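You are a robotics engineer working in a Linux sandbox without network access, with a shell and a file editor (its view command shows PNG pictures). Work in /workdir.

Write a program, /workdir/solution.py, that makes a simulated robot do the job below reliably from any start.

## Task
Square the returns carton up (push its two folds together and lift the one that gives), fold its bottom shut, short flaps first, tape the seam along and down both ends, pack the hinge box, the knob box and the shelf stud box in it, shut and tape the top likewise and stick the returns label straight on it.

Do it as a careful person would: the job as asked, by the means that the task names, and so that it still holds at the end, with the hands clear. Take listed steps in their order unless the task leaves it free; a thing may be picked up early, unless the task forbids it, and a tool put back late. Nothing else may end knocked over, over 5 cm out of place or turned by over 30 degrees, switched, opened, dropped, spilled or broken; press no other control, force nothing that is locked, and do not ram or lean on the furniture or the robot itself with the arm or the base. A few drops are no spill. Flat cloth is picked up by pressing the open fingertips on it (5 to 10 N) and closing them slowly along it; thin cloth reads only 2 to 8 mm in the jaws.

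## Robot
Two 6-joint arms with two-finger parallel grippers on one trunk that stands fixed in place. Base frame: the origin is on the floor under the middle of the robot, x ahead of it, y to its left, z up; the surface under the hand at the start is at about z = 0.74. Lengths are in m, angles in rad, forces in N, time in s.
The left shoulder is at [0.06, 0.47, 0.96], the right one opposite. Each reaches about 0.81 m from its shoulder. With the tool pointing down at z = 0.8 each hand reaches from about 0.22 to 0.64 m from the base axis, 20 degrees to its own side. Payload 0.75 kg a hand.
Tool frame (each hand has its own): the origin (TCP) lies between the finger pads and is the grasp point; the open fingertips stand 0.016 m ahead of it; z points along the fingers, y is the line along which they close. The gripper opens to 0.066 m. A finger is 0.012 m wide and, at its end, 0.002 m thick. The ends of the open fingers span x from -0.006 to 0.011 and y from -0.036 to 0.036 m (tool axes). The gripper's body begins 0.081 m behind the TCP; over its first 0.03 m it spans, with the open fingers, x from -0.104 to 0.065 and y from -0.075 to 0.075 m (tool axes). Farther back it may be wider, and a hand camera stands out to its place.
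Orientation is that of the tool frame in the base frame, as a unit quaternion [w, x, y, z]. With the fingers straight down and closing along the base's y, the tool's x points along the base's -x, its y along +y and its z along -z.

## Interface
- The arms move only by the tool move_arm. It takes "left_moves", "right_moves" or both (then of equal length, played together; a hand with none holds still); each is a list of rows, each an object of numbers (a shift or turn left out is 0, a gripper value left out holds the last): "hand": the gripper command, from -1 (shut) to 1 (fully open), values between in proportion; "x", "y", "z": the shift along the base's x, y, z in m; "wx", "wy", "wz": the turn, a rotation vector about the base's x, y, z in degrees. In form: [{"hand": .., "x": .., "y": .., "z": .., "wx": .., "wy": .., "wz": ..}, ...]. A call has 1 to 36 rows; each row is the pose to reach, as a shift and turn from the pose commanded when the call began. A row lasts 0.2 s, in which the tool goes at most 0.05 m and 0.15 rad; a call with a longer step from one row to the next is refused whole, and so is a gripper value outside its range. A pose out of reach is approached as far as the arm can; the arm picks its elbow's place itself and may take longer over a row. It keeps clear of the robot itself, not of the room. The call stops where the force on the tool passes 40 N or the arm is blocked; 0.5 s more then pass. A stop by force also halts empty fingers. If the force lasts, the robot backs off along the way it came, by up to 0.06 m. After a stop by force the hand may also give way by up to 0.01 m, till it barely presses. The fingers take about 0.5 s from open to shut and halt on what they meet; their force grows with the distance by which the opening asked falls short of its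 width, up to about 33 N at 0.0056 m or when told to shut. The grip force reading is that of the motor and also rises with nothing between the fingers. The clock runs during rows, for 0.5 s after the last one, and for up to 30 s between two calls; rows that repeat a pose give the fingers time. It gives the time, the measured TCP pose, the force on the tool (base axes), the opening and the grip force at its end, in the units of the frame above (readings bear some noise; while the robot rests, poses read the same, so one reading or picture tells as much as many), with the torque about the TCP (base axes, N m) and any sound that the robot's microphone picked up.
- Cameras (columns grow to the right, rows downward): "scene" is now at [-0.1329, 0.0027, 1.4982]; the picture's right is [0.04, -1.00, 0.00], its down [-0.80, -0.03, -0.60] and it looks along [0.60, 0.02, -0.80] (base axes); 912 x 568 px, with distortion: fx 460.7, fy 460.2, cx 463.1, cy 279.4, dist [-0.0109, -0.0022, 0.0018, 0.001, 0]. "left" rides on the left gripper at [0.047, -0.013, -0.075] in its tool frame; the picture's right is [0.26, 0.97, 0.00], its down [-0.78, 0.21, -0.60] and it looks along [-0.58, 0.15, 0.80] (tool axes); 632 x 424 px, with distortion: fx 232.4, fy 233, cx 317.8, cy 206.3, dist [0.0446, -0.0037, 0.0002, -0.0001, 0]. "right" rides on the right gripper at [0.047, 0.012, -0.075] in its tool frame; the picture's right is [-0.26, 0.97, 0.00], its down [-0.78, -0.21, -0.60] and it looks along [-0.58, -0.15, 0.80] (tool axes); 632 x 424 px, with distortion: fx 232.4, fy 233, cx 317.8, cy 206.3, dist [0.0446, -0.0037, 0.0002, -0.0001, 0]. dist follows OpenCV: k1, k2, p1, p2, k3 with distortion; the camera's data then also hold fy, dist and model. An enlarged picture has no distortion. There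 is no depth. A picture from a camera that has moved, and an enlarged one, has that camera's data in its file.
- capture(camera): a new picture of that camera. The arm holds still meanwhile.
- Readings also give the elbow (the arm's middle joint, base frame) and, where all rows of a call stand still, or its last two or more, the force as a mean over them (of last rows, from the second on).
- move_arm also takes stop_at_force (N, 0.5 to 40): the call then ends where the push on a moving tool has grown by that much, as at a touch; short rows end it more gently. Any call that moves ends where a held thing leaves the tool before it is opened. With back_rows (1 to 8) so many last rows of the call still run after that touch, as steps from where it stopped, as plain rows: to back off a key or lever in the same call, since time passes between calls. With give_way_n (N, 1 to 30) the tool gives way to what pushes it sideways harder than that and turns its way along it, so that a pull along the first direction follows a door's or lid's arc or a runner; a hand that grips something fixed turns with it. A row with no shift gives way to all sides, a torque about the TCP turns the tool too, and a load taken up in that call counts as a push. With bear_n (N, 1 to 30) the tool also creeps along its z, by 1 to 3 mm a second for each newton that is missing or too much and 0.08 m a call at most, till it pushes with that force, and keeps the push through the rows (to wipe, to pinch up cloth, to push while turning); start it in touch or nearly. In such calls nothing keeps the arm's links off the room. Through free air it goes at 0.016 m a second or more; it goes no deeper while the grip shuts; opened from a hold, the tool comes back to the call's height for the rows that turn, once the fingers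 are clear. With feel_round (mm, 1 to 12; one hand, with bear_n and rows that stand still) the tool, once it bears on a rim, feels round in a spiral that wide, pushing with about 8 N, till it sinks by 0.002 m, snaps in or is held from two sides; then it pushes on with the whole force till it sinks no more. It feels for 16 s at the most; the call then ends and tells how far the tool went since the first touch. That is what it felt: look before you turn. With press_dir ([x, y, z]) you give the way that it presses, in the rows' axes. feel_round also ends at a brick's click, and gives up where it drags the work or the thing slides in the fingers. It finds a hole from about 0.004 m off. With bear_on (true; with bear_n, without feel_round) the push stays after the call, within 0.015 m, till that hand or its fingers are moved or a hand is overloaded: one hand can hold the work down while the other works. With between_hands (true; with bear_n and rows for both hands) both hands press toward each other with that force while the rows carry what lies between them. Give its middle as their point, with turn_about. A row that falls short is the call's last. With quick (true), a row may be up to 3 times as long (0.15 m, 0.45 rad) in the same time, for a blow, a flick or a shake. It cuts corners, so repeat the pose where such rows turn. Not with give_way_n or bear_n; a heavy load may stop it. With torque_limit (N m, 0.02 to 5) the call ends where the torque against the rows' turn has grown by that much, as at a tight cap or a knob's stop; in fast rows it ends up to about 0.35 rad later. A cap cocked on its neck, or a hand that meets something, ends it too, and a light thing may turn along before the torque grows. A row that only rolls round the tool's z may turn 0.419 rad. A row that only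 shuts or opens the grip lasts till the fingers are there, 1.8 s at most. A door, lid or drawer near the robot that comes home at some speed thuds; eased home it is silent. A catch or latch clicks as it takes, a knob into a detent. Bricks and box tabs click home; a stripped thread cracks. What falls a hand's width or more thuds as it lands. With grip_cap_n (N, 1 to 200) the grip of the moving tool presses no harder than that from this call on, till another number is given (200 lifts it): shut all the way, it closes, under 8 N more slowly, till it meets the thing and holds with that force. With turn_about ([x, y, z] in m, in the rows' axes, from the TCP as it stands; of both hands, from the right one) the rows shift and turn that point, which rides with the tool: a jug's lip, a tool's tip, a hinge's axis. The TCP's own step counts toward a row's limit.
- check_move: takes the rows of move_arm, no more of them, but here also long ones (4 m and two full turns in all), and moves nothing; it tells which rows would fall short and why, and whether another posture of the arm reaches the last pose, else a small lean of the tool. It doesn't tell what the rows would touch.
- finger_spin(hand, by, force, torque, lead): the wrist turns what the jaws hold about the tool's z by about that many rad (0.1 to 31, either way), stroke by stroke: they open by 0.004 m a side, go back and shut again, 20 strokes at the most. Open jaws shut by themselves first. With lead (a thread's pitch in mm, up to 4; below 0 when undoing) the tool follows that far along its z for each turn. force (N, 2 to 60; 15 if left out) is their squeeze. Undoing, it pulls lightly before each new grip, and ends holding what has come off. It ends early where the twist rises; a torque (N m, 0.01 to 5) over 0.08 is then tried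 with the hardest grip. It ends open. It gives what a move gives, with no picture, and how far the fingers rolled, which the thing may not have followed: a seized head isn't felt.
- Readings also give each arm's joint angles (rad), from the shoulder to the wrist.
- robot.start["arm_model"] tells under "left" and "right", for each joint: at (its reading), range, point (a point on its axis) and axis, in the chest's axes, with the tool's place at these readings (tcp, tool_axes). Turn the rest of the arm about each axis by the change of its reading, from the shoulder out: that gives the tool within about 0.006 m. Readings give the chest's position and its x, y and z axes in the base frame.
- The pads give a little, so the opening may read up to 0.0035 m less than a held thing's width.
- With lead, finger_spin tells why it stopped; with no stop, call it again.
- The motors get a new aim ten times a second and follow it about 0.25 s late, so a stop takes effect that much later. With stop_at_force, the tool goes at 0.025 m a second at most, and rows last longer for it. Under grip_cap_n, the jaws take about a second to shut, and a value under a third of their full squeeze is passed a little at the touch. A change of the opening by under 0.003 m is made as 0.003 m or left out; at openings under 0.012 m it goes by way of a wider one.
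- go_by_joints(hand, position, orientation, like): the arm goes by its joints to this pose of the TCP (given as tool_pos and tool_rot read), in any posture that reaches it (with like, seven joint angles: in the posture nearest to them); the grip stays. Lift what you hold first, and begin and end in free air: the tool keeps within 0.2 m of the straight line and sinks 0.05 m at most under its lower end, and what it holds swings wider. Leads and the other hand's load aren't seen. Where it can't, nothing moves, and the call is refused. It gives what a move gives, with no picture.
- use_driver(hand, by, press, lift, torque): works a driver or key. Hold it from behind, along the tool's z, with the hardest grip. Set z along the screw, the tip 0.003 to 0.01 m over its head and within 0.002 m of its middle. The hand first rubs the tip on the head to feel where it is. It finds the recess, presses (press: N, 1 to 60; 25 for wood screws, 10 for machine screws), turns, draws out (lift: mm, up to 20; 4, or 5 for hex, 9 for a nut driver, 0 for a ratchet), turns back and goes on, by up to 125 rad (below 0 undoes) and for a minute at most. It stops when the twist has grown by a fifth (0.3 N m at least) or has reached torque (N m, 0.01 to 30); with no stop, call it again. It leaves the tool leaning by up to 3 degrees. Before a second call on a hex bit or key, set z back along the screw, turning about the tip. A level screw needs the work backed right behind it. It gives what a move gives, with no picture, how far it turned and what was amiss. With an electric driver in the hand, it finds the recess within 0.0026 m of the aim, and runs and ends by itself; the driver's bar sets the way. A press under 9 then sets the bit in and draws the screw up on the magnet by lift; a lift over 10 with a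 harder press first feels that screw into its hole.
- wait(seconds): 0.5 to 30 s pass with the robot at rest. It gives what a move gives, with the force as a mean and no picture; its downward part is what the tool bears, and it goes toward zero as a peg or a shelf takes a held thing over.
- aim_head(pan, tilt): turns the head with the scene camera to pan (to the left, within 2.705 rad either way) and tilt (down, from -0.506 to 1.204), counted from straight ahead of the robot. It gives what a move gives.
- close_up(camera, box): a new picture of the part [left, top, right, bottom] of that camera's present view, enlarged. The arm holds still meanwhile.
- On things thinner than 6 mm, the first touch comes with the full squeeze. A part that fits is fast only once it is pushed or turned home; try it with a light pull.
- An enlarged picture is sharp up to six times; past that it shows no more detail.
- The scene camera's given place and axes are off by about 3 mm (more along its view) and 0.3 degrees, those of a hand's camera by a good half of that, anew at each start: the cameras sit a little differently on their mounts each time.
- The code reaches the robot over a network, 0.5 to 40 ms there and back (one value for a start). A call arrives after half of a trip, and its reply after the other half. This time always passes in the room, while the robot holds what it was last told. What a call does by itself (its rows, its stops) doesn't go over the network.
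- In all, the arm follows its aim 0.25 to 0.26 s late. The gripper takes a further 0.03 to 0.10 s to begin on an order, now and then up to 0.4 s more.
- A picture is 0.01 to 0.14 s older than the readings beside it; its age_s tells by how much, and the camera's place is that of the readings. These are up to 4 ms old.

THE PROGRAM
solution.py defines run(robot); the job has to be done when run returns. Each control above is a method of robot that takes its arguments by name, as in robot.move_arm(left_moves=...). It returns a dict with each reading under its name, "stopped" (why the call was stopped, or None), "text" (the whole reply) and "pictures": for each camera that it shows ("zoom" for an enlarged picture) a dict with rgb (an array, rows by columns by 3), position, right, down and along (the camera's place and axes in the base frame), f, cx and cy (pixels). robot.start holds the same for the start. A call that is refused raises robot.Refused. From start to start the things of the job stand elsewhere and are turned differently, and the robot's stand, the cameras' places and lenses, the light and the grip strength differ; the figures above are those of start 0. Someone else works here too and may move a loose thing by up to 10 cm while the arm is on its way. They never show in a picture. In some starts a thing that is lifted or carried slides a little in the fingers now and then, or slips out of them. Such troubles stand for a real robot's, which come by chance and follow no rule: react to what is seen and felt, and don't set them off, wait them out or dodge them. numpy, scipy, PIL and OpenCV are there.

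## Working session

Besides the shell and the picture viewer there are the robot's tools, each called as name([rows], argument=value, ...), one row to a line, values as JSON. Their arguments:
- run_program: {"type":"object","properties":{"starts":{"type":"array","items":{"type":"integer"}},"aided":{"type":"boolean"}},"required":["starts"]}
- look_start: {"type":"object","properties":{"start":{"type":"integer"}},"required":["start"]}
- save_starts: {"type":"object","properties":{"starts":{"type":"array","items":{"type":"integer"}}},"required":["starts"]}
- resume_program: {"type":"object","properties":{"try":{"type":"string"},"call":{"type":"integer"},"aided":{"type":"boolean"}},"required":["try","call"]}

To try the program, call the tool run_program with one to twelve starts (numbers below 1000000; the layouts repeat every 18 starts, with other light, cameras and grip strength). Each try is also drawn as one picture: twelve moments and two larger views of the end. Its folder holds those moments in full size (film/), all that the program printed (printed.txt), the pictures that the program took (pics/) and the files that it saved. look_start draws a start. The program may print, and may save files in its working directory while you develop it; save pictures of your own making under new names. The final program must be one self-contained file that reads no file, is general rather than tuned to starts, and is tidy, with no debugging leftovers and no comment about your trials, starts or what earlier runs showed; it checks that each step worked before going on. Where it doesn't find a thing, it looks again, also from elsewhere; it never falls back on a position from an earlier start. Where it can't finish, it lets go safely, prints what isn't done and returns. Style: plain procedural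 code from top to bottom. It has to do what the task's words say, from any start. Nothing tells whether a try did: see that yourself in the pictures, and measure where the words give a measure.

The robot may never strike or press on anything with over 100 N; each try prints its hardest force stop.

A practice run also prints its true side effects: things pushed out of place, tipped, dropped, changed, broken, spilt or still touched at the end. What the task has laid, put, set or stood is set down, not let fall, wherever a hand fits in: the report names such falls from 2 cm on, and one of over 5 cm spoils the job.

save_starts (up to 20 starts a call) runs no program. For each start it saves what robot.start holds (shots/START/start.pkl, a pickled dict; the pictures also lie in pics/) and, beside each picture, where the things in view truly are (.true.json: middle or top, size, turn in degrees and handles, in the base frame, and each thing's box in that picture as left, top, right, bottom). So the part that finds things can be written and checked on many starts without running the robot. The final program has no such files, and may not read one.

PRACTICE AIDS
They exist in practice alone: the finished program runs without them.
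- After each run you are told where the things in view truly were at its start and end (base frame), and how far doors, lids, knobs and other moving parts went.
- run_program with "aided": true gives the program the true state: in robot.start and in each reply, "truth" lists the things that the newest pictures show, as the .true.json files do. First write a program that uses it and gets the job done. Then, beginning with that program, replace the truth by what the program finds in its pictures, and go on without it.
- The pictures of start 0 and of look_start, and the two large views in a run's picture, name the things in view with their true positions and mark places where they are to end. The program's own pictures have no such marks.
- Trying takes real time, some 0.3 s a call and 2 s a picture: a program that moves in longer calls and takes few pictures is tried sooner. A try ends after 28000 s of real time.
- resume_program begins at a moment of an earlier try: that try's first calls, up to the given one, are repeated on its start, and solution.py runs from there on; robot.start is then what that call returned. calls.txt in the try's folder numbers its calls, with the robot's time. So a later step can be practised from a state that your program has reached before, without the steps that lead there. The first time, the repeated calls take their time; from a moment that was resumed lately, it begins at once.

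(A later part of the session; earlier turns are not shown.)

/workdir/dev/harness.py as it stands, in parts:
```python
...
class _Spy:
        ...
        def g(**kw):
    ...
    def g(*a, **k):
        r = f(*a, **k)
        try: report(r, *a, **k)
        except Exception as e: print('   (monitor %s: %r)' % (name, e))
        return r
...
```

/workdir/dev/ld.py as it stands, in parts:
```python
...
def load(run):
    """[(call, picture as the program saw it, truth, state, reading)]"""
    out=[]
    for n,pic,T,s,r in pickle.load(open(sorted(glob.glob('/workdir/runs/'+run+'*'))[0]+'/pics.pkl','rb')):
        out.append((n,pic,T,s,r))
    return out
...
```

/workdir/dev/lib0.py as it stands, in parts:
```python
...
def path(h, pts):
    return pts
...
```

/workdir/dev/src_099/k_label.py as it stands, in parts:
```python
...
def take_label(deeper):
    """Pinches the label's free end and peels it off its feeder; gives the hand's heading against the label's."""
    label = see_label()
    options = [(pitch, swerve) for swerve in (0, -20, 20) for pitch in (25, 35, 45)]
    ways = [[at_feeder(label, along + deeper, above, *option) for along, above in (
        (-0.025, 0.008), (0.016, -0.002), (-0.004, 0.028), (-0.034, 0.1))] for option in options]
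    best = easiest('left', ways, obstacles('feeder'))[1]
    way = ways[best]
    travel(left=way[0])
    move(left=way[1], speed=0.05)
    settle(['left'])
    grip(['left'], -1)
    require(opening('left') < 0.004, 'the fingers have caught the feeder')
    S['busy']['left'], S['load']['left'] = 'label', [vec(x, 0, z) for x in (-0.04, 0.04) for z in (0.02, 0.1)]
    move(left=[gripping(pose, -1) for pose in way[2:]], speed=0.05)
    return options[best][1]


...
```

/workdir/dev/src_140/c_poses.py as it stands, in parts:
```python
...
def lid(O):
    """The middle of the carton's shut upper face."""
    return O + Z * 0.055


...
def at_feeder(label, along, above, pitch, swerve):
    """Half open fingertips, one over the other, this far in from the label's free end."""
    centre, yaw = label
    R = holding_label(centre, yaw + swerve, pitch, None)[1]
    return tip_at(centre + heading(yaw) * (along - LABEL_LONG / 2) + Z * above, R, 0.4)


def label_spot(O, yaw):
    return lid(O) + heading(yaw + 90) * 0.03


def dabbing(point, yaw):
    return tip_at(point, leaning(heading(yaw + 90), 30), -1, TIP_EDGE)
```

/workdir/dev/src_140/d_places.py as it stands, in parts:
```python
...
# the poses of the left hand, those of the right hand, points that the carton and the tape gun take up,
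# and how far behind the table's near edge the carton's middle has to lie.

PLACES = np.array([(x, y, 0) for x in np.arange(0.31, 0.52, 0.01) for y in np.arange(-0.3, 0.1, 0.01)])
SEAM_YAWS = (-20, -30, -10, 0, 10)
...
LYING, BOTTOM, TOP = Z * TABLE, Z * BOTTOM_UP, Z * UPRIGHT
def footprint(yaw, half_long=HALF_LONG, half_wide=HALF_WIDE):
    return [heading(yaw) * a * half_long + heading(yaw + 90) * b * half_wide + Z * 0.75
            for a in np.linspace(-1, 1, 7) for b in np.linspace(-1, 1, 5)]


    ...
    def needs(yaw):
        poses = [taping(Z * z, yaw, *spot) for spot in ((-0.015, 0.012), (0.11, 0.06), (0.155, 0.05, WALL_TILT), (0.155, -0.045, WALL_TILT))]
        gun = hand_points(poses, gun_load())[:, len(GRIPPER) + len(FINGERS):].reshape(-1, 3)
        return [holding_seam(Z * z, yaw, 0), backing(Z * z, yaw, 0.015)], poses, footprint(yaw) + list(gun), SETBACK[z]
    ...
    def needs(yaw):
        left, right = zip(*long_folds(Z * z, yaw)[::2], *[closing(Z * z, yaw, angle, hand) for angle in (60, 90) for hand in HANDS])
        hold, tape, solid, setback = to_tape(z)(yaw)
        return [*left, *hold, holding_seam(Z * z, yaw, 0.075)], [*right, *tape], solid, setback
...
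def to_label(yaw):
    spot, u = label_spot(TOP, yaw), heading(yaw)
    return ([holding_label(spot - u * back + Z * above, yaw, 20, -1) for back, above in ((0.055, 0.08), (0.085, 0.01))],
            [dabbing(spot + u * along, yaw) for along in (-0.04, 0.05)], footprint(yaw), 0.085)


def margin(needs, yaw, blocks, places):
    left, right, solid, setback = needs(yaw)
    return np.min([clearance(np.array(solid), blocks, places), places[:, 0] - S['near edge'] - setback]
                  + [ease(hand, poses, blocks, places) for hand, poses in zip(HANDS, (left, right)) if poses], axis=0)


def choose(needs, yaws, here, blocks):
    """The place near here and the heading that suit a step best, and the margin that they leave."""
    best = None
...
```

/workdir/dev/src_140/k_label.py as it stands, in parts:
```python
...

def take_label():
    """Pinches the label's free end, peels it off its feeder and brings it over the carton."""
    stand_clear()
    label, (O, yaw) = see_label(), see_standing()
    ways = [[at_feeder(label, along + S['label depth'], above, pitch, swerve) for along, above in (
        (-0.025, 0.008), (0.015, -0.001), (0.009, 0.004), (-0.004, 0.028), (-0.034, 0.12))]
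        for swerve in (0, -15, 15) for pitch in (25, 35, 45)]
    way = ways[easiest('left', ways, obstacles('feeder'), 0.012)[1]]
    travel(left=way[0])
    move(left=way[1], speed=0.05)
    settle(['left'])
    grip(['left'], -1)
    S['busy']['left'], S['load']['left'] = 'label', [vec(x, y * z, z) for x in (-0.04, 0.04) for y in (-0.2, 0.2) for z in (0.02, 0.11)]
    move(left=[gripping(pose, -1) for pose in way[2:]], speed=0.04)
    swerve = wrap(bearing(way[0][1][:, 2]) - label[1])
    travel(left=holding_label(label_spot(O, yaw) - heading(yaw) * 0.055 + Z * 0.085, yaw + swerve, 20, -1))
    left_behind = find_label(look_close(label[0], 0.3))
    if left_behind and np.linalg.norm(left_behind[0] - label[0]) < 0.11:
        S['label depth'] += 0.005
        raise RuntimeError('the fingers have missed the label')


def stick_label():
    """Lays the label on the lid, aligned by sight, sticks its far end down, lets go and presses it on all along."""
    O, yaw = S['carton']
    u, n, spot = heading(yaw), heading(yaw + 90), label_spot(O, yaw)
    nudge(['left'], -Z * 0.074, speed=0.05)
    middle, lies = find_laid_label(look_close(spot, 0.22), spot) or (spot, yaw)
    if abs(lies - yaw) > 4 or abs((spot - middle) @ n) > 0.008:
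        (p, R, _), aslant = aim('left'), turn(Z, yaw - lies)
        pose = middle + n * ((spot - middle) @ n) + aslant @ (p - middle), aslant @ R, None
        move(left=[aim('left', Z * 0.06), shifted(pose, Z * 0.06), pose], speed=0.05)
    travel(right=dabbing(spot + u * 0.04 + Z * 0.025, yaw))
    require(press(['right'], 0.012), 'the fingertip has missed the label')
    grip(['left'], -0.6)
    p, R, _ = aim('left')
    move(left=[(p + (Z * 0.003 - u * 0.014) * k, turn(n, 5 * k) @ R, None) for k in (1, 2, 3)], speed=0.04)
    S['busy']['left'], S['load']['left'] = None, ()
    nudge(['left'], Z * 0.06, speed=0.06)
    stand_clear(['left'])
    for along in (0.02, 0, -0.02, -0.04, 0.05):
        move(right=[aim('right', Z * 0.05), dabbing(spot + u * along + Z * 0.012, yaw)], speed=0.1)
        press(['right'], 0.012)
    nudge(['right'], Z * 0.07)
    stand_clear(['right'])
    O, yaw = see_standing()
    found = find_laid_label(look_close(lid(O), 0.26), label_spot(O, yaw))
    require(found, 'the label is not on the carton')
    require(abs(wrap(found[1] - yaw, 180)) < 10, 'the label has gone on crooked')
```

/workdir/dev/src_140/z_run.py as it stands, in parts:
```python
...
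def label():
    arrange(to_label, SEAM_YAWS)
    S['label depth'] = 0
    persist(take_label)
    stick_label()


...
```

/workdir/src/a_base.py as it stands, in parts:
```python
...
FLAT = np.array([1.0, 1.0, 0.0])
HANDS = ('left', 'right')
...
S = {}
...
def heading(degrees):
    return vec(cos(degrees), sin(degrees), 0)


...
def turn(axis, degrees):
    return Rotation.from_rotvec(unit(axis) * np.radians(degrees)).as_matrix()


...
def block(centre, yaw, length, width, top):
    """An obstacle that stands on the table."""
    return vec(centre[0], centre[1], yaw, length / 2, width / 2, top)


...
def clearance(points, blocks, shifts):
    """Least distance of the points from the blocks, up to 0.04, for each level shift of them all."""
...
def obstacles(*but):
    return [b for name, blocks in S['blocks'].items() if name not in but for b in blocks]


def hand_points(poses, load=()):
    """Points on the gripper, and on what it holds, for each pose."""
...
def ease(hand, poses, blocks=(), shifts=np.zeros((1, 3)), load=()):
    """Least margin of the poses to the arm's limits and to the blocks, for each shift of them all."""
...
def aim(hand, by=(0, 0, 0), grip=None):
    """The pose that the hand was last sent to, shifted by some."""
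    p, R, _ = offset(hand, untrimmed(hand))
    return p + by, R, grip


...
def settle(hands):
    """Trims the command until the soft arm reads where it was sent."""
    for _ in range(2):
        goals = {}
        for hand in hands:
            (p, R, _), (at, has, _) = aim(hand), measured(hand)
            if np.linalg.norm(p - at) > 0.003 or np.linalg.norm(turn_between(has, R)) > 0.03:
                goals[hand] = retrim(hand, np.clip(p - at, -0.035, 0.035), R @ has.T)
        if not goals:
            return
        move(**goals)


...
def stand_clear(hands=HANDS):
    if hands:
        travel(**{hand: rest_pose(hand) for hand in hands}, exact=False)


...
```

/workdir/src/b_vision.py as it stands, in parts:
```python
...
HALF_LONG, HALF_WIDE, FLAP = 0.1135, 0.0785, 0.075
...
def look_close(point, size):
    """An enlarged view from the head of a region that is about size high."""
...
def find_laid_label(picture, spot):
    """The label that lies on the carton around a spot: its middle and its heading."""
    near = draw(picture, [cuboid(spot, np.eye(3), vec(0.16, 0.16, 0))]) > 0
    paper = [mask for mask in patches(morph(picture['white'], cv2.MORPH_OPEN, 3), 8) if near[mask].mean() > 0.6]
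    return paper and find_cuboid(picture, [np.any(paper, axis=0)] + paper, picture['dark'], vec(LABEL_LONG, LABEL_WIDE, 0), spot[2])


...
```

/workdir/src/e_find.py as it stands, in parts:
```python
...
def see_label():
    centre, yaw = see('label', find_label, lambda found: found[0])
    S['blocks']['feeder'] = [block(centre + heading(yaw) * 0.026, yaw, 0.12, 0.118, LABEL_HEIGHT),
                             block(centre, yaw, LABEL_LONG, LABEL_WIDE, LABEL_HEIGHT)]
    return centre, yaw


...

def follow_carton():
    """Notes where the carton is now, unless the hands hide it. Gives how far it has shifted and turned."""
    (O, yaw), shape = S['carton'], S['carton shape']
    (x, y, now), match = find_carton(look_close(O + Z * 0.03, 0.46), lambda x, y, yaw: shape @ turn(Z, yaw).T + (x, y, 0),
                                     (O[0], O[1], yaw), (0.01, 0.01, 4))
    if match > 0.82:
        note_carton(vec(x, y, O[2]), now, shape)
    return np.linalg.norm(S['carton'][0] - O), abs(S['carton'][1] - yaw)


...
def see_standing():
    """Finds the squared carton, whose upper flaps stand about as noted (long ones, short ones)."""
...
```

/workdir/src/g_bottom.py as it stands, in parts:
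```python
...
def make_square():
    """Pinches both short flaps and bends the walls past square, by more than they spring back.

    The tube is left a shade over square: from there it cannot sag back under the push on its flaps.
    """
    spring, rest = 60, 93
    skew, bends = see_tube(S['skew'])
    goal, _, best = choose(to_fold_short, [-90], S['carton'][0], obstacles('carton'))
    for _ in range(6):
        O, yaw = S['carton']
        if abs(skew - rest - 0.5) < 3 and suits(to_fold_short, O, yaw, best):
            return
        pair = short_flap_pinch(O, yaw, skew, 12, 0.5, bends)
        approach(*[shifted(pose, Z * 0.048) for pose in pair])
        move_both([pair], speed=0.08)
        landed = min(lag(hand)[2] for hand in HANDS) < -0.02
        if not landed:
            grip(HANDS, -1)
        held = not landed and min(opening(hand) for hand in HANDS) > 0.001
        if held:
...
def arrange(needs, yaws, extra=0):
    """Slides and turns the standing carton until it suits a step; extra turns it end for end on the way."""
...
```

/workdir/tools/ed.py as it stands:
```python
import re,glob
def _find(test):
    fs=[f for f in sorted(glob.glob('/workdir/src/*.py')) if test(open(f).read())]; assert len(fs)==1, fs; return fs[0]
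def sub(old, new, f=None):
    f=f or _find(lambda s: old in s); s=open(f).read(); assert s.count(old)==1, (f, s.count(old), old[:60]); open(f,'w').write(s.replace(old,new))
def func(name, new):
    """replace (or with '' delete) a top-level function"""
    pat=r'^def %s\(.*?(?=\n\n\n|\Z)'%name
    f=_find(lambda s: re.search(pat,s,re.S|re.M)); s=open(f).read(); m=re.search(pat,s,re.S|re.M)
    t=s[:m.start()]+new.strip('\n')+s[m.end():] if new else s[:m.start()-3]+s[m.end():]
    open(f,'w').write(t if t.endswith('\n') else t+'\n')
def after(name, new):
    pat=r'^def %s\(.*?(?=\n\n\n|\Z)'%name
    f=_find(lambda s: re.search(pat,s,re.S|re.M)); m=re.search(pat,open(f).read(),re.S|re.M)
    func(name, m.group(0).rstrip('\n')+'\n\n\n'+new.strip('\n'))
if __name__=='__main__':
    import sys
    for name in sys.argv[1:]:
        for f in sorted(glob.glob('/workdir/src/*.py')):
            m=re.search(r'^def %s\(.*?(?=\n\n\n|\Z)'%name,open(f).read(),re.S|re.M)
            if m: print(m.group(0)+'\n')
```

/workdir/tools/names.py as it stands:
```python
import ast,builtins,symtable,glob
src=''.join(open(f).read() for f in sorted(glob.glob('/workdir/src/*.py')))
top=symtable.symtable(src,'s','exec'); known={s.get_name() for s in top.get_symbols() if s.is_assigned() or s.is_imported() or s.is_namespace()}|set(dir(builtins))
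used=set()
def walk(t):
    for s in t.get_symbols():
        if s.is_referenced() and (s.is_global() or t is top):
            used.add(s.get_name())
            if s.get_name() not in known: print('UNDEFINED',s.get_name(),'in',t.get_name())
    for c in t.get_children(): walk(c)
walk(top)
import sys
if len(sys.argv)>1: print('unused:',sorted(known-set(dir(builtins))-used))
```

```bash
cd /workdir && PYTHONPATH=tools python3 - <<'P'
from ed import *
sub("""            [dabbing(spot + u * along, yaw) for along in (-0.04, 0.05)], footprint(yaw), 0.085)
""","""            [dabbing(spot + u * along, yaw) for along in (-0.04, 0.05)], footprint(yaw), 0.085, *label_ways())
""")
func('margin','''def margin(needs, yaw, blocks, places):
    left, right, solid, setback, *passages = needs(yaw)
    margins = [clearance(np.array(solid), blocks, places), places[:, 0] - S['near edge'] - setback]
    if passages:
        carton = [block(TOP, yaw, 2 * HALF_LONG, 2 * HALF_WIDE, lid(TOP)[2])]
        margins.append(np.max([clearance(hand_points(way).reshape(-1, 3), carton, -places) for way in passages], axis=0))
    return np.min(margins + [ease(hand, poses, blocks, places) for hand, poses in zip(HANDS, (left, right)) if poses], axis=0)
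''')
sub("""# and how far behind the table's near edge the carton's middle has to lie.
""","""# and how far behind the table's near edge the carton's middle has to lie. Any further items are ways of a hand
# to something else, of which the carton has to leave one open.
""")
sub('''def take_label():
''','''def label_ways():
    """The ways of pinching the label and peeling it off that suit the left arm, the straightest first."""
    ways = [[at_feeder(S['label'], along + S['label depth'], above, pitch, swerve) for along, above in (
        (-0.025, 0.008), (0.015, -0.001), (0.009, 0.004), (-0.004, 0.028), (-0.034, 0.12))]
        for swerve in (0, -15, 15) for pitch in (25, 35, 45)]
    margins = [ease('left', way, obstacles('feeder', 'carton'))[0] for way in ways]
    return [way for way, room in zip(ways, margins) if room > min(0.008, max(margins) - 0.004)]


def take_label():
''')
sub("""    ways = [[at_feeder(label, along + S['label depth'], above, pitch, swerve) for along, above in (
        (-0.025, 0.008), (0.015, -0.001), (0.009, 0.004), (-0.004, 0.028), (-0.034, 0.12))]
        for swerve in (0, -15, 15) for pitch in (25, 35, 45)]
    way = ways[easiest""","""    ways = label_ways()
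    way = ways[easiest""")
sub("""    label, (O, yaw) = see_label(), see_standing()
""","""    label = see_label()
    O, yaw = arrange(to_label, SEAM_YAWS)
    stand_clear(['right'])
""")
sub("""    arrange(to_label, SEAM_YAWS)
    S['label depth'] = 0
""","""    S['label depth'] = 0
""")
sub("""    O, yaw = S['carton']
    u, n, spot = heading(yaw), heading(yaw + 90), label_spot(O, yaw)
""","""    follow_carton()
    O, yaw = S['carton']
    u, n, spot = heading(yaw), heading(yaw + 90), label_spot(O, yaw)
""")
sub("""    middle, lies = find_laid_label(look_close(spot, 0.22), spot) or (spot, yaw)
    if abs(lies - yaw) > 4 or abs((spot - middle) @ n) > 0.008:
        (p, R, _), aslant = aim('left'), turn(Z, yaw - lies)
        pose = middle + n * ((spot - middle) @ n) + aslant @ (p - middle), aslant @ R, None
""","""    for _ in range(2):
        middle, lies = find_laid_label(look_close(spot, 0.22), spot) or (spot, yaw)
        if abs(lies - yaw) < 3.5 and abs((spot - middle) @ n) < 0.007:
            break
        (p, R, _), aslant = aim('left'), turn(Z, yaw - lies)
        pose = middle + n * ((spot - middle) @ n) + aslant @ (p - middle), aslant @ R, None
""")
P
cat > dev/lb1.py <<'P'
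import sys,time
sys.path.insert(0,'dev')
from ld import *
for s in (2,4,6,7,10,11,13,15):
    st=pickle.load(open('runs/138_start%d/states.pkl'%s,'rb')); log=open('runs/138_start%d/log.txt'%s).read()
    n=int(re.findall(r'MARK (\d+) tape_seam',log)[-1]); S.update(pickle.loads(st[n])); S['label depth']=0
    O,yaw=S['carton']; t=time.time(); g=choose(to_label,SEAM_YAWS,O,obstacles('carton'))
    print(s,O[:2],round(yaw),'margin here %.0f'%(1000*margin(to_label,yaw,obstacles('carton'),(O*FLAT)[None])[0]),g[0][:2],g[1],round(g[2]*1000),len(label_ways()),'%.1fs'%(time.time()-t))
P
python3 dev/lb1.py; cat src/f_boxes.py | sed -n 1,150p
```

```text
2 [0.453 0.031] -18 margin here 2 [0.44 0.01] -20 28 9 0.3s
4 [0.432 0.033] -17 margin here 14 [0.42 0.03] -20 27 6 0.2s
6 [0.367 0.014] -19 margin here -8 [0.41 0.01] -20 28 6 0.2s
7 [0.448 0.057] -17 margin here -24 [ 0.45 -0.09] -20 29 3 0.2s
10 [ 0.371 -0.026] -19 margin here -8 [ 0.42 -0.05] -20 26 9 0.2s
11 [ 0.36  -0.028] -23 margin here -8 [ 0.41 -0.08] -20 28 9 0.2s
13 [ 0.368 -0.022] -25 margin here -7 [ 0.42 -0.06] -20 28 9 0.2s
15 [0.418 0.041] -18 margin here 18 [0.41 0.04] -20 27 9 0.2s


# --------------------------------------------------------------- the boxes


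def astride(centre, yaw, grasp, above, grip):
    """Fingers astride a box in a grasp: by how much they are turned from its length, their lean, and how far they hold back."""
    turned, lean, back = grasp
    return on_box(centre - heading(yaw + 180 * round(turned / 180)) * back, heading(yaw + turned), lean, above, grip)


def box_grasp(hand, centre, yaw, blocks, grasps=NEAT_GRASPS):
    """The margin of the best grasp on a box, and that grasp."""
    room, best = easiest(hand, [[astride(centre, yaw, grasp, above, 1) for above in (0, 0.06)] for grasp in grasps], blocks, 0.012)
    return room, grasps[best]


def rough_grasps(name):
    """A narrow box may be taken askew; it turns straight between the fingers."""
    askew = min(1100 * (0.063 - BOXES[name][2]), 25)
    return [(end + askew * k, lean, 0.02 * abs(k) or back) for k in (0, 0.6, -0.6, 1, -1) for back in (0, 0.025)[:2 - bool(k)]
            for lean in (16, 28, 40, 50) for end in (0, 180)]


def take_box(hand, name, grasp):
    """Picks a box up, aiming by the hand's own camera."""
    centre, yaw = S[name]
    _, length, width, height = BOXES[name]
    travel(**{hand: astride(centre, yaw, grasp, 0.06, 1)})
    for above in (0.04, None):
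        found = find_box(look(hand), name)
        require(found and np.linalg.norm(found[0] - centre) < 0.03, 'the %s is not under the hand' % name)
        centre, yaw = found[0], yaw + wrap(found[1] - yaw, 180)
        if above:
            move(**{hand: astride(centre, yaw, grasp, above, 1)})
            settle([hand])
    move(**{hand: astride(centre, yaw, grasp, 0.033, 1)}, speed=0.06)
    require(lower(hand, astride(centre, yaw, grasp, 0, 1)), 'a finger has landed on or beside the ' + name)
    grip([hand], -1, 15)
    require(0.022 < opening(hand) < 0.06, 'the fingers have missed the ' + name)
    p, R, _ = measured(hand)
    S['load'][hand] = (cuboid(centre, turn(Z, yaw + grasp[0]), vec(length, width, height)) - p) @ R
    S['busy'][hand], S['taken at'] = name, aim(hand)
    del S['blocks'][name]
    require(move(**{hand: raised(hand, aim(hand), 0.05)}, speed=0.12), 'the %s has slipped' % name)


def set_down(hand, pose):
    """Lowers the held box from just above the pose until it stands, and opens the fingers a little."""
    name = S['busy'][hand]
    move(**{hand: shifted(pose, Z * 0.016)}, speed=0.1)
    settle([hand])
    for _ in range(12):
        if measured(hand)[0][2] < pose[0][2] - 0.005 or force(hand)[2] > 8:
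            break
        nudge([hand], -Z * 0.004, speed=0.05)
    require(opening(hand) > 0.022, 'the %s has slipped' % name)
    require(measured(hand)[0][2] < pose[0][2] + 0.014, 'the %s has landed on something' % name)
    grip([hand], jaws(opening(hand) + 0.012))
    S['busy'][hand], S['load'][hand] = None, ()


def put_box_back(hand):
    travel(**{hand: shifted(S['taken at'], Z * 0.05)}, exact=False)
    set_down(hand, S['taken at'])


def leeway(name, spots, yaw):
    """How well a box could stay at each spot: clear of the work, in the left hand's reach for packing, and in sight."""
    blocks = obstacles(name, 'carton') + [block(*S['packing place'], 0.24, 0.3, 0.9)]
    reach = np.max([ease('left', [astride(0 * Z, yaw, grasp, above, 1) for above in (0, 0.06)], blocks, spots)
                    for grasp in NEAT_GRASPS], axis=0)
    apart = clearance(S['work room'], [box_block(name, 0 * Z, yaw)], -spots)
    hidden = clearance(np.outer((0.02, 0.06, 0.11), (-0.75, -0.38, 1)) + Z * 0.77, blocks, spots) < 0.01
    return np.minimum(reach - 0.006, apart - 0.015) - 0.006 * hidden


def parking_place(hand, name, grasp):
    """The best place at which this hand can put a box down: its leeway, the middle and the box's heading."""
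    spots = np.array([(x, y, 0) for x in np.arange(S['near edge'] + 0.05, 0.6, 0.02)
                      for y in np.arange(-0.16, S['left edge'] - 0.05, 0.02)])
    blocks, best = obstacles(name), (-1, None)
    for yaw in range(-150, 181, 30):
        room = np.minimum(ease(hand, [astride(0 * Z, yaw, (0, *grasp[1:]), above, 1) for above in (0, 0.06)], blocks, spots),
                          clearance(np.array(footprint(yaw, 0.06, 0.05)), blocks, spots))
        free = spots[room > 0.006]
        if len(free):
            later = leeway(name, free, yaw)
            scores = (np.minimum(later, 0.02) + 0.5 * np.minimum(room[room > 0.006], 0.02)
                      - 0.01 * np.linalg.norm(free - S[name][0] * FLAT, axis=1) + 0.01 * free[:, 1])
            k = scores.argmax()
            best = max(best, (scores[k], (later[k], free[k], yaw)), key=lambda found: found[0])
    return best[1]


def drag_box(name):
    """Slides a box that is hard to grasp to where that is easy, with a fingertip on its top. False if it cannot."""
    centre, yaw = S[name]
    top, blocks = at_height(centre, TABLE + BOXES[name][3]), obstacles(name)
    body = footprint(yaw, BOXES[name][1] / 2, BOXES[name][2] / 2) + centre * FLAT
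    for by in (heading(a) * far for far in (0.04, 0.07, 0.11) for a in range(180, 540, 30)):
        if (clearance(body, blocks, np.outer((0.4, 0.7, 1), by)).min() > 0.003 and centre[0] + by[0] > S['near edge'] + 0.04
                and max(box_grasp(hand, centre + by, yaw, blocks, rough_grasps(name)[:16])[0] for hand in HANDS) > 0.0115):
            for hand in HANDS:
                ways = [[dragging(hand, top + shift, lean, swerve) for shift in (Z * 0.03, 0 * Z, by)]
                        for lean in (15, 28, 40) for swerve in (0, 35, -35, 70, -70)]
                room, best = easiest(hand, ways, blocks)
                if room > 0.008:
                    travel(**{hand: ways[best][0]})
                    require(press([hand], 0.007), 'the fingertip has missed the ' + name)
                    nudge([hand], by + unit(by) * 0.008, speed=0.04)
                    nudge([hand], Z * 0.05)
                    stand_clear([hand])
                    return True


def shift_box(name):
    """Moves a box one step toward a place where it may stay. False if there is no better place for it."""
    centre, yaw = see_box(name)
    options = [(*box_grasp(hand, centre, yaw, obstacles(name), rough_grasps(name)), hand) for hand in HANDS]
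    room, grasp, hand = max(options, key=lambda option: min(option[0], 0.01))
    if room > 0.01 or not drag_box(name):
        require(room > -0.002, 'no hand can get at the ' + name)
        place = parking_place(hand, name, grasp)
        if not place or place[0] < leeway(name, (centre * FLAT)[None], yaw)[0] + 0.006:
            return False
        take_box(hand, name, grasp)
        pose = astride(*place[1:], (0, *grasp[1:]), 0, None)
        travel(**{hand: shifted(pose, Z * 0.05)}, exact=False)
        set_down(hand, pose)
        S[name] = at_height(place[1], centre[2]), place[2]
        S['blocks'][name] = [box_block(name, *S[name])]
        move(**{hand: raised(hand, aim(hand), 0.06)})
        stand_clear([hand])
    see_box(name)
    return True


def clear_boxes():
    """Moves the boxes that are in the way or hard to reach, those first that are easiest to take."""
    settled = []
    for _ in range(10):
        names = [name for name in BOXES if name not in settled and leeway(name, (S[name][0] * FLAT)[None], S[name][1])[0] < 0]
        if names:
            name = max(names, key=lambda name: box_grasp('left', *S[name], obstacles(name), rough_grasps(name)[:8])[0])
            settled = [] if persist(shift_box, name) else settled + [name]
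```

```bash
cd /workdir && ./b.sh && nproc
```

```text
built
2
```

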